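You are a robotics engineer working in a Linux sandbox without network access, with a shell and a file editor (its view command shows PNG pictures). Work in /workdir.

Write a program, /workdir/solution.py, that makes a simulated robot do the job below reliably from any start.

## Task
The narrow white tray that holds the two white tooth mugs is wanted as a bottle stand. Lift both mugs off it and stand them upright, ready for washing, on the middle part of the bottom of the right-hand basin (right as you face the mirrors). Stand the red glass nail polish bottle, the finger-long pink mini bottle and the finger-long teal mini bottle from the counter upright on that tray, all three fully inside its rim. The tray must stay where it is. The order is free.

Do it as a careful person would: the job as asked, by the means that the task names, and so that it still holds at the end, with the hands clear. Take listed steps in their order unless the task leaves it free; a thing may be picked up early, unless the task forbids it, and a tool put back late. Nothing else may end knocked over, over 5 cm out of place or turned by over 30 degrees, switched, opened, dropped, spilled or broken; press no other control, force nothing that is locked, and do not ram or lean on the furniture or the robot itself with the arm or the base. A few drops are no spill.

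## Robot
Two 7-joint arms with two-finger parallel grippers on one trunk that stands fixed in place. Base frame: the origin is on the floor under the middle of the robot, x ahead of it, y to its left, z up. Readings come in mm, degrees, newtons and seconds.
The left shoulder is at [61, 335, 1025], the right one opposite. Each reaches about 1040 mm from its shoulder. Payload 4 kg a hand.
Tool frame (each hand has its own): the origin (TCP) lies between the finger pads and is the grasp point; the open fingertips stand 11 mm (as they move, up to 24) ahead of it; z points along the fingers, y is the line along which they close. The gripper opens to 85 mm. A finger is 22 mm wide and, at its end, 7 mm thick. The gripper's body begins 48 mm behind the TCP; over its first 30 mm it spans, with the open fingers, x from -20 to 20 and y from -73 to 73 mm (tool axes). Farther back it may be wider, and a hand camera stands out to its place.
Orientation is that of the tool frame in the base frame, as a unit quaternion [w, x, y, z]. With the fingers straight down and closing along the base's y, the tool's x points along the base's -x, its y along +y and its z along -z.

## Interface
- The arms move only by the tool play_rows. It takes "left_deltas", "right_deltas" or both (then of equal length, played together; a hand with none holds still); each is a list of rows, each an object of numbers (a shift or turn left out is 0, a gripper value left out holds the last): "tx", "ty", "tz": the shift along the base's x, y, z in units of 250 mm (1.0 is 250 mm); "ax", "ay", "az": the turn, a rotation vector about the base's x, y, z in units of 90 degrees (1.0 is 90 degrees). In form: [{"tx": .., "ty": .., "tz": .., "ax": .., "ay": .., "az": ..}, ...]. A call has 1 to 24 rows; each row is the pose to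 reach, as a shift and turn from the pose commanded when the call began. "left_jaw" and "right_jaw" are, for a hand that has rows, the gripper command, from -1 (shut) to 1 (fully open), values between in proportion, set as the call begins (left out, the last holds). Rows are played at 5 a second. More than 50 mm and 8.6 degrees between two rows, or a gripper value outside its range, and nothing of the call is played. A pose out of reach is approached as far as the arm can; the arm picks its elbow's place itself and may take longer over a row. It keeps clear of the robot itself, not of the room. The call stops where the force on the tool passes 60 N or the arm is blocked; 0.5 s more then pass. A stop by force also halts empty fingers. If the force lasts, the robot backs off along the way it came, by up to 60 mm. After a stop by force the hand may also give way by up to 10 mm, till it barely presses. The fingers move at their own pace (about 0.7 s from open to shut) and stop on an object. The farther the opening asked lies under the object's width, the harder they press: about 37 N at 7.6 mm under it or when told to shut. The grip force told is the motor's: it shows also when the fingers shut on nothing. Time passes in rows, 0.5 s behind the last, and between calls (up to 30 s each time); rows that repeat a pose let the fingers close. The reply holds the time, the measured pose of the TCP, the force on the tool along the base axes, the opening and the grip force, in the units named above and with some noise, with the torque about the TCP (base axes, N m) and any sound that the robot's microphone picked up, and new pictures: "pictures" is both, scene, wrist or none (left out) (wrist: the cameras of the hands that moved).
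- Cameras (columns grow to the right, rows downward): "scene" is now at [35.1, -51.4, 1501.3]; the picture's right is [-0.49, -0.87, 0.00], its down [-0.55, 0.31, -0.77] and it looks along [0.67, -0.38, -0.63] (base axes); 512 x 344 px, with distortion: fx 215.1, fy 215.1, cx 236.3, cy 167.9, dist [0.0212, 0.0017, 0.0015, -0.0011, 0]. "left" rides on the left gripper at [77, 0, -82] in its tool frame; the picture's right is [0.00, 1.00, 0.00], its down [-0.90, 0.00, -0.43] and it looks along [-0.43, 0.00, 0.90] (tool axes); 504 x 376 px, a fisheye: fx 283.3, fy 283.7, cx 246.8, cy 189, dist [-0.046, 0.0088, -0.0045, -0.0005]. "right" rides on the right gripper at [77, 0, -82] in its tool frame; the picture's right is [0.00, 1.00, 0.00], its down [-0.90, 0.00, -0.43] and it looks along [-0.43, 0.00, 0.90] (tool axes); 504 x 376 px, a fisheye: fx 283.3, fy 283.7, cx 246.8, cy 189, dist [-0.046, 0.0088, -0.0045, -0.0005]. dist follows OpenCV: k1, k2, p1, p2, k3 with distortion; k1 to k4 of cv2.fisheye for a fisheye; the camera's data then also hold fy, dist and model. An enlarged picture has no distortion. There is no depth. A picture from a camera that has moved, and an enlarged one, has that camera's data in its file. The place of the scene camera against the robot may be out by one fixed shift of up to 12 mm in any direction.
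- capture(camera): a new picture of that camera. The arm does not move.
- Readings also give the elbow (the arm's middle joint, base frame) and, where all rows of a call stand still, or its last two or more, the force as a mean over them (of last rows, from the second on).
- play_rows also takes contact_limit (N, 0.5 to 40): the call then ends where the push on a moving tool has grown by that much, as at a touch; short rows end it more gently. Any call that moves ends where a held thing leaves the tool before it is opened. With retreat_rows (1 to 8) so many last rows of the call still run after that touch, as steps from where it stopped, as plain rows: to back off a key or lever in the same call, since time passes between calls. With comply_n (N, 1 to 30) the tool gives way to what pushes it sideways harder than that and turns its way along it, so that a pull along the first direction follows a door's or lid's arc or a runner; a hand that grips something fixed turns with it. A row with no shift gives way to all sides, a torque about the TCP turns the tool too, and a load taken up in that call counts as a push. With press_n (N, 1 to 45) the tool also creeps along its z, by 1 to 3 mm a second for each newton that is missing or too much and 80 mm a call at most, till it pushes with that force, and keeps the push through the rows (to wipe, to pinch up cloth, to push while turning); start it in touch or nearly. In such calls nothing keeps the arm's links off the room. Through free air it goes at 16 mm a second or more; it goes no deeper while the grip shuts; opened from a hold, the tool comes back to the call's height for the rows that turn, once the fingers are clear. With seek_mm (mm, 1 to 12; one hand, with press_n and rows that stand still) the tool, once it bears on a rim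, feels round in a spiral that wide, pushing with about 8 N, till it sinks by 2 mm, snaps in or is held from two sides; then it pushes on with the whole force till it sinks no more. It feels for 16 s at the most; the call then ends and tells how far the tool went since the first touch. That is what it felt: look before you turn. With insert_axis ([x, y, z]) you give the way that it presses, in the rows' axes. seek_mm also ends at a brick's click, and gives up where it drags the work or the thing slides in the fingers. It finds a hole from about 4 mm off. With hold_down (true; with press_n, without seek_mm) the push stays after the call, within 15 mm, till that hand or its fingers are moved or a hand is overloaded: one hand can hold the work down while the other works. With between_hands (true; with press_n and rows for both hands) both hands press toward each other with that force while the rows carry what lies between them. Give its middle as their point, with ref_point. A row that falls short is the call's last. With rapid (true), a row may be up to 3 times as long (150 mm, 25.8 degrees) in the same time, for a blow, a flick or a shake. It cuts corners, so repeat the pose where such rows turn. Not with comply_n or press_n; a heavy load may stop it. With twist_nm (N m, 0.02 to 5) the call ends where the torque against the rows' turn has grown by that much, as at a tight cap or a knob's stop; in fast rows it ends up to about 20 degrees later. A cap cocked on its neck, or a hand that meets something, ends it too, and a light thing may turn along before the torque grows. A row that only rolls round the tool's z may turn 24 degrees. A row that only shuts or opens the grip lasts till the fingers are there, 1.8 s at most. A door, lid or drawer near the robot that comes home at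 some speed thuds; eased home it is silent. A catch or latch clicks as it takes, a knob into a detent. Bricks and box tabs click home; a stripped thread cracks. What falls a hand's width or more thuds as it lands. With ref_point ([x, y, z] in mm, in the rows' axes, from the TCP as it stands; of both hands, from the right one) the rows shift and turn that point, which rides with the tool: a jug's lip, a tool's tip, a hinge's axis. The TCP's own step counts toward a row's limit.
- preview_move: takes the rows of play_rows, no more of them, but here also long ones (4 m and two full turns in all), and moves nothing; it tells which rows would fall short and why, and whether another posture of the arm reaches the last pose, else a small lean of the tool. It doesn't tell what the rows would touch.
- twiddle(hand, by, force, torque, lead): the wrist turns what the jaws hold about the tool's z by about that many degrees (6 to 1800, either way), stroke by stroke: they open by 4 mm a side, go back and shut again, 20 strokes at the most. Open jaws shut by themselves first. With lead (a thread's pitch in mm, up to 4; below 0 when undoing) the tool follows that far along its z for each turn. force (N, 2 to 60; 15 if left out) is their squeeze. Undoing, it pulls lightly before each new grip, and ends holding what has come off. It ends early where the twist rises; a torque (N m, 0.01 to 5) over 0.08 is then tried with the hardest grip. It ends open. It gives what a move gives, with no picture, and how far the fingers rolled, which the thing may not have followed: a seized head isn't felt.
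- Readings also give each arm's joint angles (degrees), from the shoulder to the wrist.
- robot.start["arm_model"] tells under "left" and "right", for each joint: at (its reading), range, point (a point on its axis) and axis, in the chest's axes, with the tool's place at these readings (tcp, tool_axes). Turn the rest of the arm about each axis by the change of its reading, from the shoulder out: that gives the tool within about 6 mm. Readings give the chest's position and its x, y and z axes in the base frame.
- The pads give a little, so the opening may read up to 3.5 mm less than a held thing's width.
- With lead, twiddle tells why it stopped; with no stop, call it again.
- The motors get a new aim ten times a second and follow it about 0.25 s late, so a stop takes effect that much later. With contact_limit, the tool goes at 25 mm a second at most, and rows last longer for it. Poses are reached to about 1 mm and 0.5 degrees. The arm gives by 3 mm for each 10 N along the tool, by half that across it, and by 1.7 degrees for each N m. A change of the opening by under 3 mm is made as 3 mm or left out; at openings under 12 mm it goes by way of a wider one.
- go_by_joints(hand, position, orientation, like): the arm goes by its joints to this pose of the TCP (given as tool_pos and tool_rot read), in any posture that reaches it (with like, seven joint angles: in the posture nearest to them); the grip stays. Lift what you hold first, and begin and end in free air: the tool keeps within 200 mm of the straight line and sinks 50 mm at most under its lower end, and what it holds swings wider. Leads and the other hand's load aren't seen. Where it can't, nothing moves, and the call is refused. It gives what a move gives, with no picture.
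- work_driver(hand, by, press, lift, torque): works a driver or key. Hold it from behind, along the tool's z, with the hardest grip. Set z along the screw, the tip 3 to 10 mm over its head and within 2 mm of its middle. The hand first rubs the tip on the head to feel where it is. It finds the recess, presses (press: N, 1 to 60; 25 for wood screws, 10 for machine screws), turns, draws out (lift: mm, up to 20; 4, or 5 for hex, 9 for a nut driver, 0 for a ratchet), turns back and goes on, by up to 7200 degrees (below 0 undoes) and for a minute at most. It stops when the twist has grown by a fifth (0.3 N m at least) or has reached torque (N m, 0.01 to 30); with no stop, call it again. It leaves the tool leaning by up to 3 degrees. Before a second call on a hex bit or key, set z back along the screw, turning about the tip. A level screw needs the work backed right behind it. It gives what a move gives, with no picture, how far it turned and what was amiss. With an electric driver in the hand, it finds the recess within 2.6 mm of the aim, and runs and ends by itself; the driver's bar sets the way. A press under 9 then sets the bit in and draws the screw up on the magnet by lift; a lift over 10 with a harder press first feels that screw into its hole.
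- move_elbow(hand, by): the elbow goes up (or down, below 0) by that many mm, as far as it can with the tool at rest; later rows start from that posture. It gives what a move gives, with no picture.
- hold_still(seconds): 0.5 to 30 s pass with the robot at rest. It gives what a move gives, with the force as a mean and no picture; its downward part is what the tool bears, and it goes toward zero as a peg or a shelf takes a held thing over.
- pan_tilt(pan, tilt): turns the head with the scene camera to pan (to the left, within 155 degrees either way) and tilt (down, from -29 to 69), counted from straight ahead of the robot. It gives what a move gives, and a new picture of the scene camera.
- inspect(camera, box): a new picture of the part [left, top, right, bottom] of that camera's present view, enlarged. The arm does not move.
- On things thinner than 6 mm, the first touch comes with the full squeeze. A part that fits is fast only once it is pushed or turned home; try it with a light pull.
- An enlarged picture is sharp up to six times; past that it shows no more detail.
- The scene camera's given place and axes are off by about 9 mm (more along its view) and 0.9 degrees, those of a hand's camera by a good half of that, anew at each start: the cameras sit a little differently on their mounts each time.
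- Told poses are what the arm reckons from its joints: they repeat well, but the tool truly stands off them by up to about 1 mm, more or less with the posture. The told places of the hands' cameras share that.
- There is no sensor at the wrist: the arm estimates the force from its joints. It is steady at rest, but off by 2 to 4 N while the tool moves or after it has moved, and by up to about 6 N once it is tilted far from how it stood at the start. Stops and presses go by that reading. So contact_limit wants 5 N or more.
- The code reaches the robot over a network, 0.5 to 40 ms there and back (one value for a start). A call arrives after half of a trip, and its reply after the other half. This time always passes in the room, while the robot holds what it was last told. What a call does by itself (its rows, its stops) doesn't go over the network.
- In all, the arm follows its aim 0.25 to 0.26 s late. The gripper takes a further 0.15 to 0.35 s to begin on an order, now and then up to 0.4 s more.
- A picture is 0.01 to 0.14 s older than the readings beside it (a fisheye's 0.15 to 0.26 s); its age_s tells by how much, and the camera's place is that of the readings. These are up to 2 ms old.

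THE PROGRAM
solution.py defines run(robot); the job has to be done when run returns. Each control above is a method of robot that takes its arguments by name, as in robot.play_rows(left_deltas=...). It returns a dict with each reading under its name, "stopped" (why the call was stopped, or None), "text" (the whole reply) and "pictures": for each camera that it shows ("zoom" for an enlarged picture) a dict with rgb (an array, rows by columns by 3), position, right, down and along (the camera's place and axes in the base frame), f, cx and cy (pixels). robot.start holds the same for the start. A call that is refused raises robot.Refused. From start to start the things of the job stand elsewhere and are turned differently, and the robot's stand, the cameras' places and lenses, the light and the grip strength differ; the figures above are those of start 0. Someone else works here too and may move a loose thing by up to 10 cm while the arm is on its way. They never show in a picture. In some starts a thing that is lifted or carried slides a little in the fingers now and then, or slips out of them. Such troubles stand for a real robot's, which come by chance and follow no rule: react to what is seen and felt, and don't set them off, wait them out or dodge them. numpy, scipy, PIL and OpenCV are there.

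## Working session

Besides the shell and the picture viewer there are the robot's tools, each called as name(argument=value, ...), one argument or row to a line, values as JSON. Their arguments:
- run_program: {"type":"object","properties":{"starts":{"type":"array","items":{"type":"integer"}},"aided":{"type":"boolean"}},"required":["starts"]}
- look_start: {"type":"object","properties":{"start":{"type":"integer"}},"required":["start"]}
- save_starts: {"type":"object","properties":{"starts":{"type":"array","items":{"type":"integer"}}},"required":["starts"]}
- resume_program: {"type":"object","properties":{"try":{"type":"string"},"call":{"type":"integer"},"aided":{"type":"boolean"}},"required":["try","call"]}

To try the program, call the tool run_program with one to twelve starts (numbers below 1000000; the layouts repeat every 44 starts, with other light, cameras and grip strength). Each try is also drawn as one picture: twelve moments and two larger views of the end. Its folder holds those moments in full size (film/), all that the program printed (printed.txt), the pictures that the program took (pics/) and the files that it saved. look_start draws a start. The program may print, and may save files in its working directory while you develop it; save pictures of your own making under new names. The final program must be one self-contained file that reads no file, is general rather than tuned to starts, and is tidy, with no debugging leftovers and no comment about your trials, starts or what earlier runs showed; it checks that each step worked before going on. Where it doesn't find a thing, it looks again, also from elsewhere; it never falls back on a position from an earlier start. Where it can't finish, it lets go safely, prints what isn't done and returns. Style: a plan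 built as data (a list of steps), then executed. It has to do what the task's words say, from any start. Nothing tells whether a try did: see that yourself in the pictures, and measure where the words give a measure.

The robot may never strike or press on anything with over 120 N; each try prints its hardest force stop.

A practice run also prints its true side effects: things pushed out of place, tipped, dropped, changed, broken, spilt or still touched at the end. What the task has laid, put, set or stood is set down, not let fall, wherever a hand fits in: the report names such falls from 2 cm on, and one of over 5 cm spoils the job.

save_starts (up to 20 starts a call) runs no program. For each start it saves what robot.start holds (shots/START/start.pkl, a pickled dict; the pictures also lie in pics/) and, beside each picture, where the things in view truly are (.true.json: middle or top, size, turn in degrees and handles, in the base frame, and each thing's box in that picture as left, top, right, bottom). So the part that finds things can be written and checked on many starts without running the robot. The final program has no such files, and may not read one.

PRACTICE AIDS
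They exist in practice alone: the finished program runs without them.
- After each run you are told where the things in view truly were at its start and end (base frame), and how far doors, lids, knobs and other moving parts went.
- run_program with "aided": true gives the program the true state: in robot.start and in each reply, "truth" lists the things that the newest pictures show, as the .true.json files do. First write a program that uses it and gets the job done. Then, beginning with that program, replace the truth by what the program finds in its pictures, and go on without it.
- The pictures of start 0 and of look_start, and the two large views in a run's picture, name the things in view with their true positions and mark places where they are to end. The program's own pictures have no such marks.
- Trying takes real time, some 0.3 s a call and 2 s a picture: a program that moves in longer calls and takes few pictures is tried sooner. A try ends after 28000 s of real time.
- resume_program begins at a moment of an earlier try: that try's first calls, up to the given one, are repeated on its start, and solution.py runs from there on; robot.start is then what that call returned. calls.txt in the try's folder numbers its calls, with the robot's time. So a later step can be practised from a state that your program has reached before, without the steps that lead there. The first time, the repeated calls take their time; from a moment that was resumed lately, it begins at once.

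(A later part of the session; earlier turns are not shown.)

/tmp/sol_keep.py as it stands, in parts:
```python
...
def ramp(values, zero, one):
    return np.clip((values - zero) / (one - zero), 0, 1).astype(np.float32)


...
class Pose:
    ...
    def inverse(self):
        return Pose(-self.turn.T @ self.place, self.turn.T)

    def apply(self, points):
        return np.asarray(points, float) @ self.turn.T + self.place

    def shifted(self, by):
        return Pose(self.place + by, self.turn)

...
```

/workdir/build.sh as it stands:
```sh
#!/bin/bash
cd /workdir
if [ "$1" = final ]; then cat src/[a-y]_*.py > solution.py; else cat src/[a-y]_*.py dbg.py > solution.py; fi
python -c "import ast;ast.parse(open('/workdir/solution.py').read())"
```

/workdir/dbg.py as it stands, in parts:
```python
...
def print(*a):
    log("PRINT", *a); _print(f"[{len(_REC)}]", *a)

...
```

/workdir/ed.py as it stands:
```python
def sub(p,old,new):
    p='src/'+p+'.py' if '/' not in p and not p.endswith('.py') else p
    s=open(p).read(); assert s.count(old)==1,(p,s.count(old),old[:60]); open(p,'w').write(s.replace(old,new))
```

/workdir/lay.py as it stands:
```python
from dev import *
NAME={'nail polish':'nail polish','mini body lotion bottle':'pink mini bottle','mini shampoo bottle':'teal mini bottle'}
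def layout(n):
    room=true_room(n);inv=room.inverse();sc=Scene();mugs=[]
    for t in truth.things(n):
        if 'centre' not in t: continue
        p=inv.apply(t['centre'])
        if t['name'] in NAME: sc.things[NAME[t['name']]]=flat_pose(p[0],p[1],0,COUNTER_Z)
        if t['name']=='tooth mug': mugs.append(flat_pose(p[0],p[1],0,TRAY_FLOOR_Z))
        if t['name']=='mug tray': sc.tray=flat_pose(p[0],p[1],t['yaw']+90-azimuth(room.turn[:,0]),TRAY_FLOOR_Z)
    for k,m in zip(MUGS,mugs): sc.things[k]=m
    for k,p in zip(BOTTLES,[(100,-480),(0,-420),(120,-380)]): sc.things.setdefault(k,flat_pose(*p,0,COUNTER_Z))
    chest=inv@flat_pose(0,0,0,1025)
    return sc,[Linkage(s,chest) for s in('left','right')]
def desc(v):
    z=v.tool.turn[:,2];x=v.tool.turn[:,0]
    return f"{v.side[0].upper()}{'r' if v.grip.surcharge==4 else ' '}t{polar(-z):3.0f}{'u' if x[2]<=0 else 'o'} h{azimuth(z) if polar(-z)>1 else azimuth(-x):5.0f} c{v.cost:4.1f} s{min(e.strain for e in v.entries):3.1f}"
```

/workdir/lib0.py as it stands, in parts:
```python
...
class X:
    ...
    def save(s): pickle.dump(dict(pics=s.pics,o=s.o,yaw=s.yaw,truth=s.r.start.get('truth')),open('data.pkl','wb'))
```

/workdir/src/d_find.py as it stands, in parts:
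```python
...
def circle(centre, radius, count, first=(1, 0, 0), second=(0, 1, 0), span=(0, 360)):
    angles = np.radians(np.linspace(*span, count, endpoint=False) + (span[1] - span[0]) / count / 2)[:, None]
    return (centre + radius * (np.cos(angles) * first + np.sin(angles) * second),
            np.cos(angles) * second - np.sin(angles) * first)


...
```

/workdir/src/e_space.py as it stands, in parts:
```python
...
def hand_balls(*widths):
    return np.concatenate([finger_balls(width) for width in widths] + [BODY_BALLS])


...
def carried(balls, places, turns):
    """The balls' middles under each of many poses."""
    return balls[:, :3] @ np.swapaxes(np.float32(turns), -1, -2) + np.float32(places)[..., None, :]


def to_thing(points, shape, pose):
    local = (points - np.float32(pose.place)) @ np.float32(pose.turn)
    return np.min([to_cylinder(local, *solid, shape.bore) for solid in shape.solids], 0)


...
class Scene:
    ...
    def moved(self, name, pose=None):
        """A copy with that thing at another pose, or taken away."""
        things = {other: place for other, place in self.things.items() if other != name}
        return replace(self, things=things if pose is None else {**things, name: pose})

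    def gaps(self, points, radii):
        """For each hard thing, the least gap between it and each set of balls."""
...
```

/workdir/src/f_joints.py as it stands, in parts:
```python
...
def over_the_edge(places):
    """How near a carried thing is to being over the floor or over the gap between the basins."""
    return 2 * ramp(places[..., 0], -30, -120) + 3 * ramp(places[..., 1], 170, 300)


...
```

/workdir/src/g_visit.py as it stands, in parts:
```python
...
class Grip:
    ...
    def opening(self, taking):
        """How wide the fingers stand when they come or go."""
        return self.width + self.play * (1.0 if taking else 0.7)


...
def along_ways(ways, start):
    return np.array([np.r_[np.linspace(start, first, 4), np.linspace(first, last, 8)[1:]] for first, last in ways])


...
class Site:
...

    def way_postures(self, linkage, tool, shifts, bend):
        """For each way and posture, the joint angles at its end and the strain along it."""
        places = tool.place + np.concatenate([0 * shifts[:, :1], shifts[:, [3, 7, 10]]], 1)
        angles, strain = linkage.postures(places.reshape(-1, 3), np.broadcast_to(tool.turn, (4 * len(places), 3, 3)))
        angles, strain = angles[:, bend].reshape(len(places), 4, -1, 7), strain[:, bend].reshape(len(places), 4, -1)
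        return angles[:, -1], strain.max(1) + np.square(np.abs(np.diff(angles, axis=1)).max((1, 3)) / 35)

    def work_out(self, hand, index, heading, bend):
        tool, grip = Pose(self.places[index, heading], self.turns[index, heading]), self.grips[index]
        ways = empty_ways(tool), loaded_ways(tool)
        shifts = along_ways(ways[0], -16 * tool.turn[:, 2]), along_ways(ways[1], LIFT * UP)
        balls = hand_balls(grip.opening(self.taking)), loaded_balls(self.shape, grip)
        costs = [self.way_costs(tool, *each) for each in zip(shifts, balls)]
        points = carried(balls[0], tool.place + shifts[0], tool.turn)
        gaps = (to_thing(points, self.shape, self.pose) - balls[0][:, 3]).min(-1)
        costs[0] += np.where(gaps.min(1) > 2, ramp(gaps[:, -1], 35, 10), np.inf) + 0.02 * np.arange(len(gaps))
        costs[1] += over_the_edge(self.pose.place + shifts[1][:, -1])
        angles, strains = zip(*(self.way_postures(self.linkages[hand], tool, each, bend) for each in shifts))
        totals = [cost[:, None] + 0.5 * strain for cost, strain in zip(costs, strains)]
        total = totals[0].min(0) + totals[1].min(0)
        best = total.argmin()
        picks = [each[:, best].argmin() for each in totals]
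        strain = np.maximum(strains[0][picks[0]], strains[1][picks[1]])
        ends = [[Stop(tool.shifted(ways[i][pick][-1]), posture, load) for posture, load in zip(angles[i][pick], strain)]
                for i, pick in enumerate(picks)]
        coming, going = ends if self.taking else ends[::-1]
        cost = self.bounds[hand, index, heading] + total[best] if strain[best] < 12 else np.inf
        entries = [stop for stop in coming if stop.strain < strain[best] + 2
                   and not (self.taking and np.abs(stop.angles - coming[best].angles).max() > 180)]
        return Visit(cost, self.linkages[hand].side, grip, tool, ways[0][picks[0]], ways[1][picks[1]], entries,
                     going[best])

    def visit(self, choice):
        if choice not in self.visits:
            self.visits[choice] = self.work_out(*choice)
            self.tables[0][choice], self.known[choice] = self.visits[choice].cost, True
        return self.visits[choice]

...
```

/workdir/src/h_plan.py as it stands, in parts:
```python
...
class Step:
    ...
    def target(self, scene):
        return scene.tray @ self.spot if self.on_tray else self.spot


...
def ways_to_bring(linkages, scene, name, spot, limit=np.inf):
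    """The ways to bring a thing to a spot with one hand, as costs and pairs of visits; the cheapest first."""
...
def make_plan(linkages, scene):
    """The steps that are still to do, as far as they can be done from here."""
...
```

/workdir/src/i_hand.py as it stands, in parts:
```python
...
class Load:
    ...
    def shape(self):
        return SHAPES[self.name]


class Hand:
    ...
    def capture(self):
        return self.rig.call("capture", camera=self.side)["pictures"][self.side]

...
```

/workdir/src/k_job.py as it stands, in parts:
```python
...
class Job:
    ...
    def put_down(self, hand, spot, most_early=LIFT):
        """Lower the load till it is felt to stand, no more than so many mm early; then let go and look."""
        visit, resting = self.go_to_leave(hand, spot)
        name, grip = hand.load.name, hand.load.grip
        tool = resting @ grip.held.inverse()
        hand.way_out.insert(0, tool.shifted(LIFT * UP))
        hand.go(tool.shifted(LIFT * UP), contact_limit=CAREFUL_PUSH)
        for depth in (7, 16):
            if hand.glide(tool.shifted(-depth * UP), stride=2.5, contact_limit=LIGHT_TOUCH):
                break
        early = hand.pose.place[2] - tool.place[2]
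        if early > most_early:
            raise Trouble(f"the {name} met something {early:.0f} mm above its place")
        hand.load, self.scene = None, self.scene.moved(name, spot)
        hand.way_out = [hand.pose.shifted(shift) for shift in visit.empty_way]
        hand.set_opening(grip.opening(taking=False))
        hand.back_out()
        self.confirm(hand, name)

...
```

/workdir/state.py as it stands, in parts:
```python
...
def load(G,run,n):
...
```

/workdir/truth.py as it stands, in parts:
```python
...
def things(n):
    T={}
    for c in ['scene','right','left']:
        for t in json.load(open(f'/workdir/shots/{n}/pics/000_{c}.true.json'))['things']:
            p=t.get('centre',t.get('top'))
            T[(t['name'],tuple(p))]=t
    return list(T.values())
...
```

resume_program(
  try="043_start2150",
  call=234,
)

```text
start 2150: the program ran to its end; ended at 427 s after 4 calls; force stops 0; side effects: travel bottle is still touched; picture: runs/045_start2150/film.png
truly, at the start (base frame, mm): tooth mug middle [857.0, -48.0, 967.0], turned -87.0 degrees; far basin top [612.0, -165.0, 827.0], turned 180.0 degrees; tooth mug middle [790.0, -52.0, 967.0], turned -87.0 degrees; nail polish middle [648.0, -701.0, 848.0], turned -20.0 degrees; mug tray middle [822.0, -50.0, 931.0], turned -87.0 degrees; mini body lotion bottle middle [699.0, -664.0, 859.0], turned -139.0 degrees; mug tray top [822.0, -50.0, 929.0], turned -87.0 degrees; mini shampoo bottle middle [727.0, -585.0, 859.0], turned 42.0 degrees; near basin pop-up plug middle [650.0, 525.0, 843.0], slid to -9.0 (shut -9.0, open 3.0); near tap lever middle [801.0, 521.0, 1051.0], turned to -0.0 degrees (shut 0.0, open 25.0)
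truly, at the end (base frame, mm): tooth mug middle [590.0, -215.0, 864.0], turned 168.0 degrees; far basin top [612.0, -165.0, 827.0], turned 180.0 degrees; tooth mug middle [646.0, -277.0, 864.0], turned -126.0 degrees; nail polish middle [774.0, -47.0, 964.0], turned 73.0 degrees; mug tray middle [822.0, -50.0, 931.0], turned -87.0 degrees; mini body lotion bottle middle [865.0, -59.0, 975.0], turned -58.0 degrees; mini shampoo bottle middle [800.0, -51.0, 1044.0], turned 65.0 degrees; far tap lever middle [801.0, -170.0, 1051.0], turned to -0.0 degrees (shut 0.0, open 25.0); hand towel middle [859.0, 108.0, 1220.0], its own corners [[890.0, 149.0, 982.0], [838.0, 8.0, 996.0], [897.0, 194.0, 1235.0], [761.0, 143.0, 1240.0]], 8% lying open; far basin pop-up plug middle [650.0, -165.0, 843.0], slid to -9.0 (shut -9.0, open 3.0); squeegee middle [853.0, -372.0, 1016.0], turned -172.0 degrees; cleaning rag middle [602.0, 180.0, 825.0], its own corners [[690.0, 201.0, 816.0], [532.0, 198.0, 816.0], [534.0, 147.0, 816.0], [684.0, 161.0, 816.0]], 53% lying open
truly, parts that move: near basin pop-up plug slides from -9 (shut) to 3 (open) mm: -9 at the start, -9 to -9 on the way, -9 at the end; near tap lever turns from 0 (shut) to 25 (open) degrees: -0 at the start, -0 to -0 on the way, -0 at the end; far tap lever turns from 0 (shut) to 25 (open) degrees: -0 at the start, -0 to -0 on the way, -0 at the end; far basin pop-up plug slides from -9 (shut) to 3 (open) mm: -9 at the start, -9 to -9 on the way, -9 at the end; mirror door turns from 0 (shut) to 100 (open) degrees: 0 at the start, 0 to 0 on the way, 0 at the end; hair dryer button slides from 0 (shut) to 2 (open) mm: -0 at the start, -0 to -0 on the way, -0 at the end
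clock: 424.2
left_tool_pos: [306.3, 619.3, 1150.0]
left_tool_rot: [0.001, 0.909, 0.418, 0.0]
left_ft_force: [1.5, 0.0, -0.1]
left_torque: [0.12, 0.19, 0.12]
left_gripper_width: 70.5
left_gripper_force: 0.1
left_joint angles: [-90.2, 15.6, -55.6, 76.0, 12.8, 95.0, -12.8]
left_elbow: [51.9, 437.9, 1430.8]
right_tool_pos: [803.0, -53.4, 1053.5]
right_tool_rot: [0.267, 0.063, 0.962, -0.013]
right_ft_force: [-1.3, -0.7, -0.6]
right_torque: [-0.08, -0.21, 0.24]
right_gripper_width: 29.7
right_gripper_force: 43.9
right_joint angles: [19.5, 58.5, -41.0, 24.2, 55.5, 79.0, 137.2]
right_elbow: [397.9, -218.0, 1247.8]
right joints allow a turn about the tool's z of: [320.0, -40.0]
chest position: [-0.1, -0.1, 1024.8]
chest axes: [[1.0, 0.0, 0.0], [0.0, 1.0, 0.0], [0.0, 0.0, 1.0]]
head pan, tilt: [-26.6, 41.0]
stopped in row 4 (right hand): the force on the tool changed by as much as was asked; the c
clock: 425.8
left_tool_pos: [306.4, 619.3, 1150.0]
left_tool_rot: [0.001, 0.909, 0.418, 0.0]
left_ft_force: [1.3, 0.0, -0.1]
left_mean force: [1.27, 0.13, -0.09]
left_torque: [0.11, 0.17, 0.12]
left_gripper_width: 70.5
left_gripper_force: 0.1
left_joint angles: [-90.2, 15.6, -55.6, 76.0, 12.8, 95.0, -12.8]
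left_elbow: [51.9, 437.9, 1430.8]
right_tool_pos: [802.8, -53.3, 1053.2]
right_tool_rot: [0.266, 0.063, 0.962, -0.013]
right_ft_force: [-1.1, -1.1, -0.8]
right_mean force: [-1.16, -1.09, -0.77]
right_torque: [-0.07, -0.14, 0.35]
right_gripper_width: 29.7
right_gripper_force: 43.6
right_joint angles: [19.5, 58.5, -41.1, 24.1, 55.5, 79.0, 137.2]
right_elbow: [398.0, -217.0, 1248.2]
chest pos
```

```bash
cd /workdir && ./build.sh && ls runs/045_start2150 runs/045_start2150/pics && cat src/f_joints.py && python - <<'EOF'
import pickle, numpy as np
from PIL import Image
o=pickle.load(open('runs/045_start2150/probe.pkl','rb'))
print(o['start']['text'][880:])
ims=[o['scene']['pictures']['scene']['rgb'],o['zoom']['pictures']['zoom']['rgb'],o['right']['pictures']['right']['rgb']]
W=Image.new('RGB',(1500,400)); x=0
for im in ims:
    im=Image.fromarray(np.asarray(im,np.uint8)); W.paste(im,(x,0)); x+=im.size[0]
W.save('/tmp/a.png')
EOF
```

```text
runs/045_start2150:
calls.txt
film
film.png
pics
printed.txt
probe.pkl
solution.py

runs/045_start2150/pics:
270_scene.json
270_scene.png
271_zoom.json
271_zoom.png
272_right.json
272_right.png
# ---------------------------------------------------------------- postures and routes

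UPPER_ARM, FOREARM, WRIST_TO_TOOL = 420.8, 314.4, 309.4
JOINT_LOW = np.array([-175, -126, -175, 2, -175, -117, -175])
JOINT_HIGH = np.array([175, 126, 175, 145, 175, 117, 175])
JOINT_SIGNS = {"left": np.array([-1, 1, 1, 1, 1, 1, 1]), "right": np.array([1, 1, -1, 1, -1, 1, -1])}
JOINT_WEIGHTS = np.array([1, 1, 1, 1, 0.6, 0.6, 0.4]) / 70
TOOL_FLIP = np.diag([-1.0, -1.0, 1.0])
ELBOW_SWINGS = np.arange(-20.0, 81.0, 10.0)                # outward from straight up, about the line to the wrist


def azimuth(vectors):
    return np.degrees(np.arctan2(vectors[..., 1], vectors[..., 0]))


def polar(vectors):
    return np.degrees(np.arccos(np.clip(vectors[..., 2], -1, 1)))


class Linkage:
    """One arm's geometry, with shoulder and wrist taken as ball joints."""

    def __init__(self, side, chest):
        self.side, self.outward, self.chest = side, 1 if side == "left" else -1, chest
        self.mount = chest @ flat_pose(60, 330 * self.outward)

    def postures(self, places, turns, swings=ELBOW_SWINGS):
        """Joint angles and their strain for each tool pose, bend of the wrist and swing of the elbow."""
        turns = self.mount.turn.T @ turns
        wrist = (places - self.mount.place) @ self.mount.turn - WRIST_TO_TOOL * turns[..., 2]
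        span, axis = np.linalg.norm(wrist, axis=-1, keepdims=True), unit(wrist)
        along = np.minimum((UPPER_ARM ** 2 - FOREARM ** 2 + span ** 2) / (2 * span), UPPER_ARM - 0.01)
        up = unit(UP - axis[:, 2:] * axis) * np.sqrt(UPPER_ARM ** 2 - along ** 2)
        swing = np.radians(swings)[:, None]
        out = self.outward * np.cross(up, axis)
        elbow = (along * axis)[:, None] + np.cos(swing) * up[:, None] + np.sin(swing) * out[:, None]
        q1, q2 = azimuth(elbow), polar(elbow / UPPER_ARM)
        upper = about_z(q1) @ about_y(q2)
        forearm = np.einsum("...ji,...j->...i", upper, unit(wrist[:, None] - elbow))
        q3, q4 = azimuth(forearm), polar(forearm)
        rest = np.swapaxes(upper @ about_z(q3) @ about_y(q4), -1, -2) @ (turns @ TOOL_FLIP)[:, None]
        sets = [(q1, q2, q3, q4, azimuth(bend * rest[..., 2]), bend * polar(rest[..., 2]),
                 azimuth(bend * rest[..., 2, :] * [-1, 1, 1])) for bend in (1, -1)]
        angles = np.stack([np.stack(each, -1) for each in sets], 1) * JOINT_SIGNS[self.side]
        margin = np.minimum(angles - JOINT_LOW, JOINT_HIGH - angles)
        strain = (3 * np.square(ramp(margin, 22, 0)).sum(-1) + 3 * np.square(ramp(angles[..., 3], 35, 10))
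                  + 2 * np.square(ramp(np.abs(angles[..., [1, 5]]), 20, 0)).sum(-1)
                  + np.square((swings - 30) / 70))
        elbow, wrist = self.mount.apply(elbow), self.mount.apply(wrist)[:, None]
        clear = (self.trunk_gap(elbow, wrist) > 0) & (to_walls(elbow) > 110)
        return angles, np.where((margin.min(-1) > 4) & (angles[..., 3] > 17) & clear[:, None], strain, np.inf)

    def frames(self, angles):
        """Elbow, wrist, tool place and tool turn for each set of joint angles."""
        q = np.moveaxis(angles * JOINT_SIGNS[self.side], -1, 0)
        turn = self.mount.turn @ about_z(q[0]) @ about_y(q[1])
        elbow = self.mount.place + UPPER_ARM * turn[..., 2]
        turn = turn @ about_z(q[2]) @ about_y(q[3])
        wrist = elbow + FOREARM * turn[..., 2]
        turn = turn @ about_z(q[4]) @ about_y(q[5]) @ about_z(q[6]) @ TOOL_FLIP
        return elbow, wrist, wrist + WRIST_TO_TOOL * turn[..., 2], turn

    def trunk_gap(self, *points):
        ends = self.chest.apply([[0, 0, -400], [30, 0, 480]])
        return functools.reduce(np.minimum, [to_rod(some, *ends, 160) for some in points])

    def links(self, angles):
        """The arm as rods."""
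        joints = [self.mount.place, *(part[0] for part in self.frames(np.array([angles]))[:3])]
        return list(zip(joints, joints[1:], (55, 55, 85)))


@dataclass
class Stop:
    """A tool pose with a posture that reaches it."""
    pose: Pose
    angles: np.ndarray
    strain: float = 0.0


def over_the_edge(places):
    """How near a carried thing is to being over the floor or over the gap between the basins."""
    return 2 * ramp(places[..., 0], -30, -120) + 3 * ramp(places[..., 1], 170, 300)


def joint_distance(some, others):
    return np.linalg.norm((some - others) * np.float32(JOINT_WEIGHTS), axis=-1)


def stops_at(linkage, poses, swings=ELBOW_SWINGS, most_strain=6.0):
    places, turns = np.array([pose.place for pose in poses]), np.array([pose.turn for pose in poses])
    angles, strain = linkage.postures(places, turns, swings)
    return [Stop(poses[at[0]], angles[at], strain[at]) for at in zip(*np.nonzero(strain < most_strain))]


class Router:
    """Finds a chain of moves by the joints through free air."""

    def __init__(self, linkage, scene, balls, other_links, load=None):
        self.linkage, self.scene, self.balls, self.other_links, self.load = linkage, scene, balls, other_links, load

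    def gaps(self, elbows, wrists, places, turns):
        points = carried(self.balls, places, turns)
        arm = np.float32(np.swapaxes(np.linspace(elbows, wrists, 6), 0, 1))
        points, radii = np.concatenate([points, arm], 1), np.r_[self.balls[:, 3], [55] * 6]
        others = np.min([to_rod(points, *link) for link in self.other_links] + [towel_field()(points)], 0)
        return np.minimum(self.scene.gaps(points, radii).min(0), (others - radii).min(-1))

    def efforts(self, starts, ends):
        """The joints' way, and a surcharge for straightening a loaded wrist and bending it the other way."""
        return joint_distance(starts, ends) + 4 * (self.load is not None) * (starts[..., 5] * ends[..., 5] < 0)

    def leg_costs(self, start, ends):
        """What the legs from one set of joint angles to many cost; infinite where the tool would swing too wide."""
        elbows, wrists, places, turns = self.linkage.frames(np.linspace(start, ends, 7))
        offsets, along = places - places[0], unit(places[-1] - places[0])
        ahead = np.clip((offsets * along).sum(-1), 0, np.linalg.norm(offsets[-1], axis=-1))
        stray = np.linalg.norm(offsets - ahead[..., None] * along, axis=-1).max(0)
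        sink = places[[0, -1], :, 2].min(0) - places[..., 2].min(0)
        fine = (stray < 150) & (sink < 30) & (self.linkage.trunk_gap(elbows, wrists, places).min(0) > -20)
        costs = self.efforts(start, ends) + stray / 100
        if self.load is not None:
            lean = polar(turns @ self.load.turn[:, 2])
            lean = lean.max(0) - lean[[0, -1]].max(0)
            fine &= stray < 100
            costs += lean / 20 + over_the_edge(places).mean(0)
            costs += 2 * ramp(places[..., 2], 1040, 1240).mean(0)
        return np.where(fine, costs, np.inf)

    def is_free(self, start, end):
        """Whether a leg keeps well clear of everything; near its ends it need only be as clear as they are."""
        parts = np.linspace(0, 1, int(np.clip(np.abs(end.angles - start.angles).max() / 3, 6, 45)))[:, None]
        elbows, wrists, places, turns = self.linkage.frames(start.angles + parts * (end.angles - start.angles))
        places = places + (1 - parts) * (start.pose.place - places[0])
        gaps = self.gaps(elbows, wrists, places, turns)
        gone = np.r_[0, np.cumsum(np.linalg.norm(np.diff(places, axis=0), axis=1))]
        return (gaps >= np.minimum(28, np.minimum(gaps[0] + 0.1 * gone, gaps[-1] + 0.1 * (gone[-1] - gone)) - 1)).all()

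    def hubs(self, start, goal):
        """Stops in open air: near the ends of the route, between them and along the front of the basin."""
        first, last = start.pose, goal.pose
        poses = [pose.shifted(by) for pose in (first, last) for by in ([0, 0, 90], [-90, 0, 30], [-90, 0, 120])]
        for part, u, z in itertools.product((0.25, 0.5, 0.75), (-20, 50), (1030, 1090)):
            between = first.toward(last, part)
            poses.append(Pose(np.array([u, between.place[1], z]), between.turn))
        turns = [about_z(spin) @ pose.turn for pose in (first, last) for spin in (-90, -45, 0, 45, 90)]
        if self.load is None:
            turns += [tool_turn(heading, 0) for heading in (0, 90, 180, 270)]
        places = grid([-150, -20], [-450, -300, -150, 0, 150], [1050, 1150])
        poses += [Pose(place, turn) for place in places for turn in turns]
        stops = stops_at(self.linkage, poses, np.array([-20.0, 0.0, 30.0, 60.0]))
        return self.in_the_open(stops + (self.wrist_turns(start.angles, goal.angles) if self.load is None else []))

    def wrist_turns(self, start, goal):
        """Stops scattered round the joints' direct way, by which an empty hand can change its wrist's posture."""
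        scatter = np.random.default_rng(0).normal(0, [15, 15, 15, 20, 20, 20, 10], (500, 7))
        angles = np.linspace(start, goal, 500) + scatter
        places, turns = self.linkage.frames(angles)[2:]
        fine = (((angles > JOINT_LOW + 10) & (angles < JOINT_HIGH - 10)).all(1)
                & (np.abs(angles[:, [1, 5]]) > 12).all(1)
                & (places[:, 0] > -450) & (places[:, 2] > 1000) & (places[:, 2] < 1400))
        return [Stop(Pose(places[i], turns[i]), angles[i], 4.0) for i in np.flatnonzero(fine)]

    def in_the_open(self, stops):
        if not stops:
            return []
        gaps = self.gaps(*self.linkage.frames(np.array([stop.angles for stop in stops])))
        return [stop for stop, gap in zip(stops, gaps) if gap > 32]

    def route(self, start, goals):
        """The stops on a cheap way to any of the goals, or None."""
        hubs = self.hubs(start, goals[0])
        return self.search(start, goals, hubs, 0.0) or self.search(start, goals, hubs, 20.0)

    def search(self, start, goals, hubs, urge):
        """A best-first search; urge is how much it hurries to get the wrist bent the way it has to end."""
        nodes = [start] + goals + hubs
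        angles, ends = np.array([node.angles for node in nodes]), slice(1, 1 + len(goals))
        entry = np.array([node.strain * (1.0 if i <= len(goals) else 0.2) for i, node in enumerate(nodes)]) + 0.7
        wrong_way = ramp(angles[:, None, 5] * np.sign(angles[ends, 5]), 30, -90)
        ahead = (1.6 * (self.efforts(angles[:, None], angles[ends]) + entry[ends]) + urge * wrong_way).min(1)
        ahead[ends] = 0
        queue, before = [(0.0, 0.0, 0, 0)], {}
        for _ in range(4000):
            if not queue or len(before) > 250:
                break
            _, cost, node, parent = heapq.heappop(queue)
            if node in before or (node and not self.is_free(nodes[parent], nodes[node])):
                continue
            before[node] = parent
            if 1 <= node <= len(goals):
                chain = [node]
                while before[chain[0]]:
                    chain.insert(0, before[chain[0]])
                return [nodes[i] for i in chain]
            costs = cost + self.leg_costs(angles[node], angles) + entry
            for i in np.flatnonzero(np.isfinite(costs)):
                heapq.heappush(queue, (costs[i] + ahead[i], costs[i], i, node))
        return None


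 as was asked; the commanded pose now lies on the row's line, as far along as the tool got
```

View /tmp/a.png

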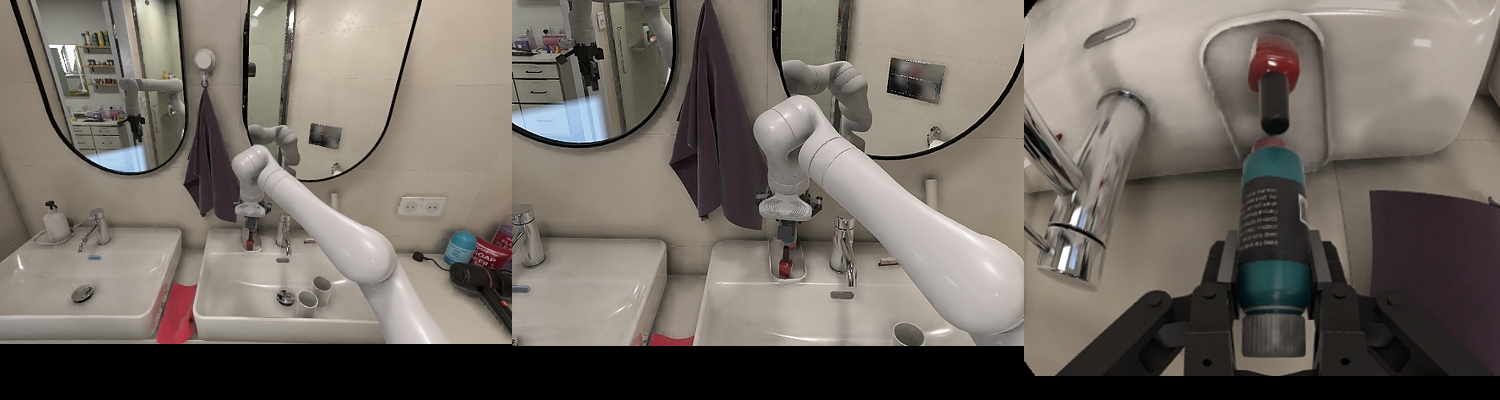

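```bash
cd /workdir && cat > solution.py <<'EOF'
import numpy as np
def run(robot):
    r = dict(robot.start)
    def show(tag, r):
        print(tag, r["clock"], r["right_tool_pos"], "F", r["right_ft_force"], "T", r["right_torque"], r["right_joint angles"], r["right_elbow"], (r.get("stopped") or "")[:40])
    show("start", r)
    p0 = np.array(r["right_tool_pos"]); d = np.array([803.0, -53.4, 1053.5]) - p0
    print("way", d, np.linalg.norm(d)); d /= np.linalg.norm(d)
    row = lambda s: dict(zip(("tx", "ty", "tz"), (s / 250).tolist()))
    for i in range(9):
        r = robot.play_rows(right_deltas=[row(d * 10)], contact_limit=14); show(i, r)
    p = np.array(r["right_tool_pos"])
    r = robot.play_rows(right_deltas=[row((p0 - p) * (k + 1) / 4) for k in range(4)]); show("back", r)
    for limit in (14, 20, 30):
        r = robot.play_rows(right_deltas=[row(d * 22.5 * (k + 1)) for k in range(4)], contact_limit=limit); show(limit, r)
        p = np.array(r["right_tool_pos"])
        r = robot.play_rows(right_deltas=[row((p0 - p) * (k + 1) / 4) for k in range(4)]); show("back", r)
EOF
```

```text
(no output)
```

resume_program(
  try="043_start2150",
  call=233,
)

```text
start 2150: the program ran to its end; ended at 446 s after 16 calls; force stops 0; side effects: travel bottle is still touched; picture: runs/046_start2150/film.png
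truly, at the start (base frame, mm): tooth mug middle [857.0, -48.0, 967.0], turned -87.0 degrees; far basin top [612.0, -165.0, 827.0], turned 180.0 degrees; tooth mug middle [790.0, -52.0, 967.0], turned -87.0 degrees; nail polish middle [648.0, -701.0, 848.0], turned -20.0 degrees; mug tray middle [822.0, -50.0, 931.0], turned -87.0 degrees; mini body lotion bottle middle [699.0, -664.0, 859.0], turned -139.0 degrees; mug tray top [822.0, -50.0, 929.0], turned -87.0 degrees; mini shampoo bottle middle [727.0, -585.0, 859.0], turned 42.0 degrees; near basin pop-up plug middle [650.0, 525.0, 843.0], slid to -9.0 (shut -9.0, open 3.0); near tap lever middle [801.0, 521.0, 1051.0], turned to -0.0 degrees (shut 0.0, open 25.0)
truly, at the end (base frame, mm): tooth mug middle [590.0, -215.0, 864.0], turned 168.0 degrees; far basin top [612.0, -165.0, 827.0], turned 180.0 degrees; tooth mug middle [646.0, -277.0, 864.0], turned -126.0 degrees; nail polish middle [775.0, -47.0, 964.0], turned 73.0 degrees; mug tray middle [822.0, -50.0, 931.0], turned -87.0 degrees; mini body lotion bottle middle [865.0, -59.0, 975.0], turned -58.0 degrees; mini shampoo bottle middle [752.0, -44.0, 1104.0], turned 65.0 degrees; far tap lever middle [801.0, -170.0, 1051.0], turned to -0.0 degrees (shut 0.0, open 25.0); hand towel middle [859.0, 108.0, 1220.0], its own corners [[890.0, 149.0, 982.0], [838.0, 8.0, 996.0], [897.0, 194.0, 1235.0], [761.0, 143.0, 1240.0]], 8% lying open; far basin pop-up plug middle [650.0, -165.0, 843.0], slid to -9.0 (shut -9.0, open 3.0); squeegee middle [853.0, -372.0, 1016.0], turned -172.0 degrees; cleaning rag middle [602.0, 180.0, 825.0], its own corners [[690.0, 201.0, 816.0], [532.0, 198.0, 816.0], [534.0, 147.0, 816.0], [684.0, 161.0, 816.0]], 53% lying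 open
truly, parts that move: near basin pop-up plug slides from -9 (shut) to 3 (open) mm: -9 at the start, -9 to -9 on the way, -9 at the end; near tap lever turns from 0 (shut) to 25 (open) degrees: -0 at the start, -0 to -0 on the way, -0 at the end; far tap lever turns from 0 (shut) to 25 (open) degrees: -0 at the start, -0 to -0 on the way, -0 at the end; far basin pop-up plug slides from -9 (shut) to 3 (open) mm: -9 at the start, -9 to -9 on the way, -9 at the end; mirror door turns from 0 (shut) to 100 (open) degrees: 0 at the start, 0 to 0 on the way, 0 at the end; hair dryer button slides from 0 (shut) to 2 (open) mm: -0 at the start, -0 to -0 on the way, -0 at the end
start 419.4 [758.2, -46.4, 1114.2] F [-0.6, -1.1, 2.2] T [0.1, 0.07, 0.24] [21.5, 53.2, -42.7, 23.6, 56.0, 86.4, 136.9] [373.7, -214.1, 1280.1] 
way [ 44.8  -7.  -60.7] 75.76628537812846
0 420.4 [764.2, -46.7, 1106.4] F [0.1, 0.6, 1.2] T [-0.25, 0.04, 0.13] [21.4, 54.1, -42.5, 23.3, 56.0, 85.8, 137.2] [377.0, -213.0, 1275.2] 
1 421.3 [770.3, -48.6, 1097.6] F [-0.5, 1.3, 1.2] T [-0.35, 0.09, 0.19] [21.0, 54.8, -42.4, 23.4, 56.0, 84.9, 137.2] [381.1, -214.0, 1271.1] 
2 422.2 [776.2, -48.6, 1089.7] F [0.0, -0.4, 0.9] T [-0.23, 0.1, 0.3] [21.1, 55.8, -42.1, 22.7, 56.0, 84.3, 137.6] [384.9, -211.7, 1265.0] 
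3 423.2 [781.6, -50.1, 1082.5] F [-0.2, -0.8, 1.7] T [-0.08, 0.14, 0.29] [20.9, 56.5, -42.0, 22.4, 56.0, 83.6, 137.8] [388.1, -212.0, 1261.0] 
4 424.3 [787.6, -50.0, 1074.0] F [-0.9, -0.8, -0.5] T [-0.11, -0.11, 0.26] [21.0, 57.6, -41.7, 21.5, 56.0, 83.1, 138.2] [391.9, -210.1, 1253.9] 
5 425.2 [793.3, -50.9, 1065.9] F [-0.3, 0.4, -1.1] T [-0.16, -0.01, 0.28] [20.9, 58.4, -41.5, 21.1, 56.0, 82.5, 138.4] [395.0, -208.9, 1249.1] 
6 426.3 [799.7, -52.2, 1058.2] F [-2.5, 0.7, -0.4] T [-0.29, -0.38, 0.16] [21.0, 59.6, -41.3, 19.8, 56.0, 82.1, 139.2] [398.9, -206.9, 1242.1] 
7 427.4 [805.8, -53.7, 1050.6] F [-0.1, 0.0, 1.4] T [-0.21, 0.11, 0.12] [20.9, 60.5, -41.2, 19.1, 55.9, 81.5, 139.6] [403.0, -207.0, 1236.0] 
8 428.3 [811.0, -53.4, 1041.6] F [-0.3, 0.3, 1.3] T [-0.34, 0.04, 0.12] [21.1, 61.6, -41.0, 18.2, 55.9, 81.0, 140.0] [406.0, -203.8, 1229.0] 
back 429.6 [758.3, -47.0, 1114.1] F [-0.8, -2.5, 0.0] T [0.18, -0.02, 0.39] [21.8, 53.0, -40.8, 23.6, 54.2, 86.2, 137.3] [372.1, -212.7, 1280.8] 
14 433.8 [811.5, -55.9, 1042.6] F [0.1, -1.2, 1.9] T [-0.01, 0.25, 0.37] [21.0, 61.2, -39.2, 18.4, 54.1, 80.7, 140.3] [405.0, -205.1, 1231.0] 
back 435.1 [757.9, -45.7, 1114.5] F [0.8, -0.3, 0.1] T [-0.15, 0.3, 0.29] [21.7, 53.4, -42.7, 23.2, 56.1, 86.7, 137.1] [374.0, -212.1, 1278.9] 
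20 439.2 [811.7, -54.0, 1042.0] F [-0.8, 0.7, 1.8] T [-0.19, 0.03, 0.28] [21.1, 61.7, -41.0, 17.8, 56.0, 81.1, 140.3] [405.8, -204.1, 1228.0] 
back 440.6 [757.6, -46.7, 1114.5] F [0.9, -0.2, 1.4] T [-0.11, 0.15, 0.16] [21.7, 52.9, -40.9, 23.8, 54.3, 86.1, 137.2] [372.1, -213.0, 1282.0] 
30 444.7 [811.4, -54.7, 1042.0] F [-0.7, 0.2, -0.7] T [-0.26, -0.07, 0.24] [21.1, 61.4, -39.3, 18.2, 54.2, 80.8, 140.3] [405.0, -204.0, 1230.0] 
back 446.0 [757.7, -45.7, 1113.9] F [-0.9, -2.0, -0.1] T [0.04, -0.1, 0.31] [21.6, 53.2, -42.7, 23.6, 56.1, 86.6, 137.0] [374.1, -213.0, 1280.2]
```

```bash
cd /workdir && cat > solution.py <<'EOF'
import numpy as np
from scipy.spatial.transform import Rotation
def run(robot):
    r = dict(robot.start)
    def show(tag, r):
        print(tag, r["right_tool_pos"], "F", r["right_ft_force"], (r.get("stopped") or "")[:40])
    d = Rotation.from_quat(np.roll(r["right_tool_rot"], -1)).as_matrix()[:, 2]; print(d)
    row = lambda s: dict(zip(("tx", "ty", "tz"), (s / 250).tolist()))
    r = robot.play_rows(right_deltas=[row(d * 20 * k) for k in (1, 2, 3)], contact_limit=14); show("60", r)
    for i in range(8):
        r = robot.play_rows(right_deltas=[row(d * 3)], contact_limit=14); show(i, r)
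        if np.linalg.norm(r["right_ft_force"]) > 7: break
    robot.pan_tilt(pan=0, tilt=22); robot.capture(camera="right")
EOF
```

```text
(no output)
```

resume_program(
  try="043_start2150",
  call=233,
)

```text
start 2150: the program ran to its end; ended at 428 s after 9 calls; force stops 0; side effects: travel bottle is still touched; picture: runs/047_start2150/film.png
truly, at the start (base frame, mm): tooth mug middle [857.0, -48.0, 967.0], turned -87.0 degrees; far basin top [612.0, -165.0, 827.0], turned 180.0 degrees; tooth mug middle [790.0, -52.0, 967.0], turned -87.0 degrees; nail polish middle [648.0, -701.0, 848.0], turned -20.0 degrees; mug tray middle [822.0, -50.0, 931.0], turned -87.0 degrees; mini body lotion bottle middle [699.0, -664.0, 859.0], turned -139.0 degrees; mug tray top [822.0, -50.0, 929.0], turned -87.0 degrees; mini shampoo bottle middle [727.0, -585.0, 859.0], turned 42.0 degrees; near basin pop-up plug middle [650.0, 525.0, 843.0], slid to -9.0 (shut -9.0, open 3.0); near tap lever middle [801.0, 521.0, 1051.0], turned to -0.0 degrees (shut 0.0, open 25.0)
truly, at the end (base frame, mm): tooth mug middle [590.0, -215.0, 864.0], turned 168.0 degrees; far basin top [612.0, -165.0, 827.0], turned 180.0 degrees; tooth mug middle [646.0, -277.0, 864.0], turned -126.0 degrees; nail polish middle [776.0, -47.0, 964.0], turned 72.0 degrees; mug tray middle [822.0, -50.0, 931.0], turned -87.0 degrees; mini body lotion bottle middle [865.0, -59.0, 975.0], turned -58.0 degrees; mini shampoo bottle middle [791.0, -49.0, 1045.0], turned 65.0 degrees; far tap lever middle [801.0, -170.0, 1051.0], turned to -0.0 degrees (shut 0.0, open 25.0); hand towel middle [859.0, 108.0, 1220.0], its own corners [[890.0, 149.0, 982.0], [838.0,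 8.0, 996.0], [897.0, 194.0, 1235.0], [761.0, 143.0, 1240.0]], 8% lying open; far basin pop-up plug middle [650.0, -165.0, 843.0], slid to -9.0 (shut -9.0, open 3.0); squeegee middle [853.0, -372.0, 1016.0], turned -172.0 degrees; cleaning rag middle [602.0, 180.0, 825.0], its own corners [[690.0, 201.0, 816.0], [532.0, 198.0, 816.0], [534.0, 147.0, 816.0], [684.0, 161.0, 816.0]], 53% lying open
truly, parts that move: near basin pop-up plug slides from -9 (shut) to 3 (open) mm: -9 at the start, -9 to -9 on the way, -9 at the end; near tap lever turns from 0 (shut) to 25 (open) degrees: -0 at the start, -0 to -0 on the way, -0 at the end; far tap lever turns from 0 (shut) to 25 (open) degrees: -0 at the start, -0 to -0 on the way, -0 at the end; far basin pop-up plug slides from -9 (shut) to 3 (open) mm: -9 at the start, -9 to -9 on the way, -9 at the end
[ 0.49669944 -0.06638685 -0.86537995]
60 [788.5, -50.0, 1062.2] F [0.0, -1.1, 1.3] 
0 [789.6, -50.4, 1059.5] F [0.0, -1.0, 1.8] 
1 [790.7, -50.4, 1056.9] F [-0.4, -0.5, 1.3] 
2 [792.3, -49.9, 1054.0] F [-1.5, -1.5, 1.2] 
3 [794.0, -50.9, 1054.0] F [-1.9, -0.6, 3.0] 
4 [795.3, -51.1, 1053.8] F [-2.7, -0.3, 4.9] 
5 [796.6, -51.2, 1054.0] F [-2.6, -0.4, 7.4]
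```

```bash
cd /workdir && export OMP_NUM_THREADS=1 OPENBLAS_NUM_THREADS=1 && ./build.sh && cat lay4.py && (python lay4.py 0 > /tmp/lay_before0.txt 2>&1 & python lay4.py 1 > /tmp/lay_before1.txt 2>&1; wait) ; head -8 /tmp/lay_before0.txt
```

```text
from lay import *
import time
for n in range(int(sys.argv[1]),44,2):
    sc,L=layout(n);t=time.time();steps=make_plan(L,sc);t=time.time()-t;out=[];tot=0
    for s in steps:
        if s.action!='leave': continue
        spot=s.target(sc)
        c,a,b=next(ways_to_bring(L,sc,s.name,spot));tot+=c
        out.append(f"{s.name[:2]}{a.side[0].upper()}{c:.0f}"+(f"({s.spot.place[0]:.0f},{s.spot.place[1]:.0f})" if s.on_tray else ""))
        sc=sc.moved(s.name,spot)
    print(f"{n:2d} {t:3.0f}s {tot:4.0f}",all(in_place(sc,m) for m in SHAPES),*out,flush=True)
 0  14s   46 True fiR8 seL16 piR9(-46,10) naR2(43,-7) teR11(0,0)
 2  12s   55 True seR7 fiL20 naR17(43,-7) piR7(0,0) teR5(-46,10)
 4  16s   80 True fiL19 seL18 piR13(46,10) naR5(-43,7) teR25(0,-10)
 6   8s   35 True fiL7 seR7 piR1 piR5(-46,0) naR2(43,0) teR12(0,0)
 8  14s   62 True fiR7 seL19 piR17(-46,10) naR7(0,-7) teR11(46,10)
10  11s   64 True fiL7 seL15 piR2 piL12(-46,10) naR14(0,0) teR14(46,-10)
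12  11s   30 True fiL4 seR7 naR4(-43,-7) piR4(0,10) teR11(46,-10)
14  11s   57 True seL10 fiR12 piR3(-46,-10) naR19(43,-7) teR14(0,10)
```

```bash
cd /workdir && export OMP_NUM_THREADS=1 OPENBLAS_NUM_THREADS=1 && python - <<'EOF'
from ed import sub
sub('g_visit', '''    def way_postures(self, linkage, tool, shifts, bend):''', '''    def grazing_risk(self, ways):
        """For each way, what it costs that the thing's sharp rims come nearer to another thing than they stood."""
        *heights, radius = self.shape.solids[0]
        rims = np.float32(self.pose.apply(np.concatenate([circle(UP * height, radius, 24)[0] for height in heights])))
        points, risk = rims + np.float32([np.linspace(*way, 32) for way in ways])[:, :, None], 0.0
        for name, pose in self.scene.things.items():
            if np.linalg.norm(pose.place - self.pose.place) < 260:
                wanted = min(to_thing(rims, SHAPES[name], pose).min() - 1, 10.0)
                risk += 25 * ramp(to_thing(points, SHAPES[name], pose).min((1, 2)), wanted, wanted - 10)
        return risk

    def way_postures(self, linkage, tool, shifts, bend):''')
sub('g_visit', '''costs[1] += over_the_edge(self.pose.place + shifts[1][:, -1])''', '''costs[1] += over_the_edge(self.pose.place + shifts[1][:, -1]) + self.grazing_risk(ways[1])''')
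sub('k_job', '''                continue
            for leg in (visit.loaded_way[0], LIFT * UP):
                hand.way_out.insert(0, hand.pose)
                hand.go((resting @ hand.load.grip.held.inverse()).shifted(leg), contact_limit=CAREFUL_PUSH)
''', '''                continue
            self.scene.failures.append(visit.tool)
            for leg in (visit.loaded_way[0], LIFT * UP):
                hand.way_out.insert(0, hand.pose)
                hand.go((resting @ hand.load.grip.held.inverse()).shifted(leg), contact_limit=CAREFUL_PUSH)
            self.scene.failures.pop()
''')
sub('k_job', '''        if early > most_early:
''', '''        if early > most_early:
            self.scene.failures.append(tool)
''')
EOF
./build.sh && (python lay4.py 0 > /tmp/lay_after0.txt 2>&1 & python lay4.py 1 > /tmp/lay_after1.txt 2>&1; wait) ; for k in 0 1; do diff <(cut -c1-2,8- /tmp/lay_before$k.txt) <(cut -c1-2,8- /tmp/lay_after$k.txt) | grep '^[<>]' | sort -k2,2n -s; done; awk '{s+=$2} END {print s}' /tmp/lay_before?.txt; awk '{s+=$2} END {print s}' /tmp/lay_after?.txt
```

```text
< 34   56 True fiL13 seL14 naR6(0,-7) piR9(-46,10) teR13(46,10)
> 34   56 True fiL14 seL14 naR6(0,-7) piR9(-46,10) teR13(46,10)
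<  1   27 True seL3 fiR7 piR4(46,-10) naR2(-43,7) teR11(0,0)
>  1   28 True seL3 fiR7 piR4(46,-10) naR2(-43,7) teR12(0,0)
< 13   85 True fiR19 seR18 piR16(-46,-10) naR8(43,-7) teR24(0,10)
> 13   86 True fiR19 seR18 piR16(-46,-10) naR8(43,-7) teR25(0,10)
< 15   40 True seL8 fiL8 piR5(46,-10) naR4(-43,7) teR14(0,0)
> 15   41 True seL8 fiL8 piR5(46,-10) naR4(-43,7) teR15(0,0)
< 31   61 True fiR14 seR14 piR11(-46,-10) naR4(43,-7) teR19(0,10)
> 31   62 True fiR14 seR14 piR11(-46,-10) naR4(43,-7) teR19(0,10)
< 37   63 True fiR16 seR9 piR19(46,10) naR6(-43,7) teR14(0,-10)
> 37   66 True fiR18 seR9 piR19(46,10) naR6(-43,7) teR14(0,-10)
527
617
```

```bash
cd /workdir && export OMP_NUM_THREADS=1 OPENBLAS_NUM_THREADS=1 && cat > audit.py <<'EOF'
from lay import *
def dense(way,start):
    return np.r_[np.linspace(start,way[0],70),np.linspace(way[0],way[1],125)]
for n in range(int(sys.argv[1]),44,2):
    sc,L=layout(n);steps=make_plan(L,sc)
    for s in steps:
        if s.action!='leave': continue
        spot=s.target(sc); shape=SHAPES[s.name]
        c,a,b=next(ways_to_bring(L,sc,s.name,spot)); rest=sc.moved(s.name); names=['furn']+[k[:4] for k in rest.things]
        for v,taking in ((a,True),(b,False)):
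            held=v.grip.held
            rims=np.concatenate([circle(UP*h,r,36)[0] for *hs,r in shape.solids for h in hs])
            rimb=np.float32(np.c_[held.apply(rims),0*rims[:,0]])
            for tag,way,start,balls in (('empty',v.empty_way,-16*v.tool.turn[:,2],hand_balls(v.grip.opening(taking))),('hand',v.loaded_way,LIFT*UP,hand_balls(v.grip.width)),('load',v.loaded_way,LIFT*UP,rimb)):
                g=[rest.gaps(carried(balls,v.tool.place+sh,v.tool.turn),balls[:,3]) for sh in (dense(way,start),along_ways([way],start)[0])]
                for k in range(len(names)):
                    d,co,st=g[0][k].min(),g[1][k].min(),g[0][k][0]
                    if d<7 and (d<co-1.5 or (tag=='load' and d<st-1.5)): print(n,s.name[:4],'take' if taking else 'leave',tag,names[k],f'dense {d:.1f} coarse {co:.1f} start {st:.1f}',way.round().tolist(),flush=True)
        sc=sc.moved(s.name,spot)
EOF
(python audit.py 0 > /tmp/au0.txt 2>&1 & python audit.py 1 > /tmp/au1.txt 2>&1; wait); cat /tmp/au0.txt /tmp/au1.txt
```

```text
22 firs leave load furn dense 6.4 coarse 6.4 start 15.6 [[0.0, 0.0, 22.0], [41.0, 112.0, 60.0]]
37 firs take load seco dense 5.2 coarse 5.2 start 7.1 [[0.0, 0.0, 22.0], [-122.0, 26.0, 72.0]]
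39 firs leave load furn dense 6.4 coarse 6.4 start 15.6 [[0.0, 0.0, 22.0], [41.0, 112.0, 60.0]]
```

resume_program(
  try="043_start2150",
  call=210,
  aided=true,
)

```text
start 2150: the program ran to its end; ended at 520 s after 88 calls; force stops 0; side effects: none; picture: runs/048_start2150/film.png
truly, at the start (base frame, mm): tooth mug middle [857.0, -48.0, 967.0], turned -87.0 degrees; far basin top [612.0, -165.0, 827.0], turned 180.0 degrees; tooth mug middle [790.0, -52.0, 967.0], turned -87.0 degrees; nail polish middle [648.0, -701.0, 848.0], turned -20.0 degrees; mug tray middle [822.0, -50.0, 931.0], turned -87.0 degrees; mini body lotion bottle middle [699.0, -664.0, 859.0], turned -139.0 degrees; mug tray top [822.0, -50.0, 929.0], turned -87.0 degrees; mini shampoo bottle middle [727.0, -585.0, 859.0], turned 42.0 degrees; near basin pop-up plug middle [650.0, 525.0, 843.0], slid to -9.0 (shut -9.0, open 3.0); near tap lever middle [801.0, 521.0, 1051.0], turned to -0.0 degrees (shut 0.0, open 25.0)
truly, at the end (base frame, mm): tooth mug middle [590.0, -215.0, 864.0], turned 168.0 degrees; far basin top [612.0, -165.0, 827.0], turned 180.0 degrees; tooth mug middle [646.0, -277.0, 864.0], turned -126.0 degrees; nail polish middle [775.0, -47.0, 964.0], turned 73.0 degrees; mug tray middle [822.0, -50.0, 931.0], turned -87.0 degrees; mini body lotion bottle middle [865.0, -59.0, 975.0], turned -58.0 degrees; mini shampoo bottle middle [812.0, -51.0, 975.0], turned 66.0 degrees
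truly, parts that move: near basin pop-up plug slides from -9 (shut) to 3 (open) mm: -9 at the start, -9 to -9 on the way, -9 at the end; near tap lever turns from 0 (shut) to 25 (open) degrees: -0 at the start, -0 to -0 on the way, -0 at the end; far tap lever turns from 0 (shut) to 25 (open) degrees: -0 at the start, -0 to -0 on the way, -0 at the end; far basin pop-up plug slides from -9 (shut) to 3 (open) mm: -9 at the start, -9 to -9 on the way, -9 at the end; mirror door turns from 0 (shut) to 100 (open) degrees: 0 at the start, 0 to 0 on the way, 0 at the end; hair dryer button slides from 0 (shut) to 2 (open) mm: -0 at the start, -0 to -0 on the way, -0 at the end
[83] Everything is in place.
calls 83 real 372s
```

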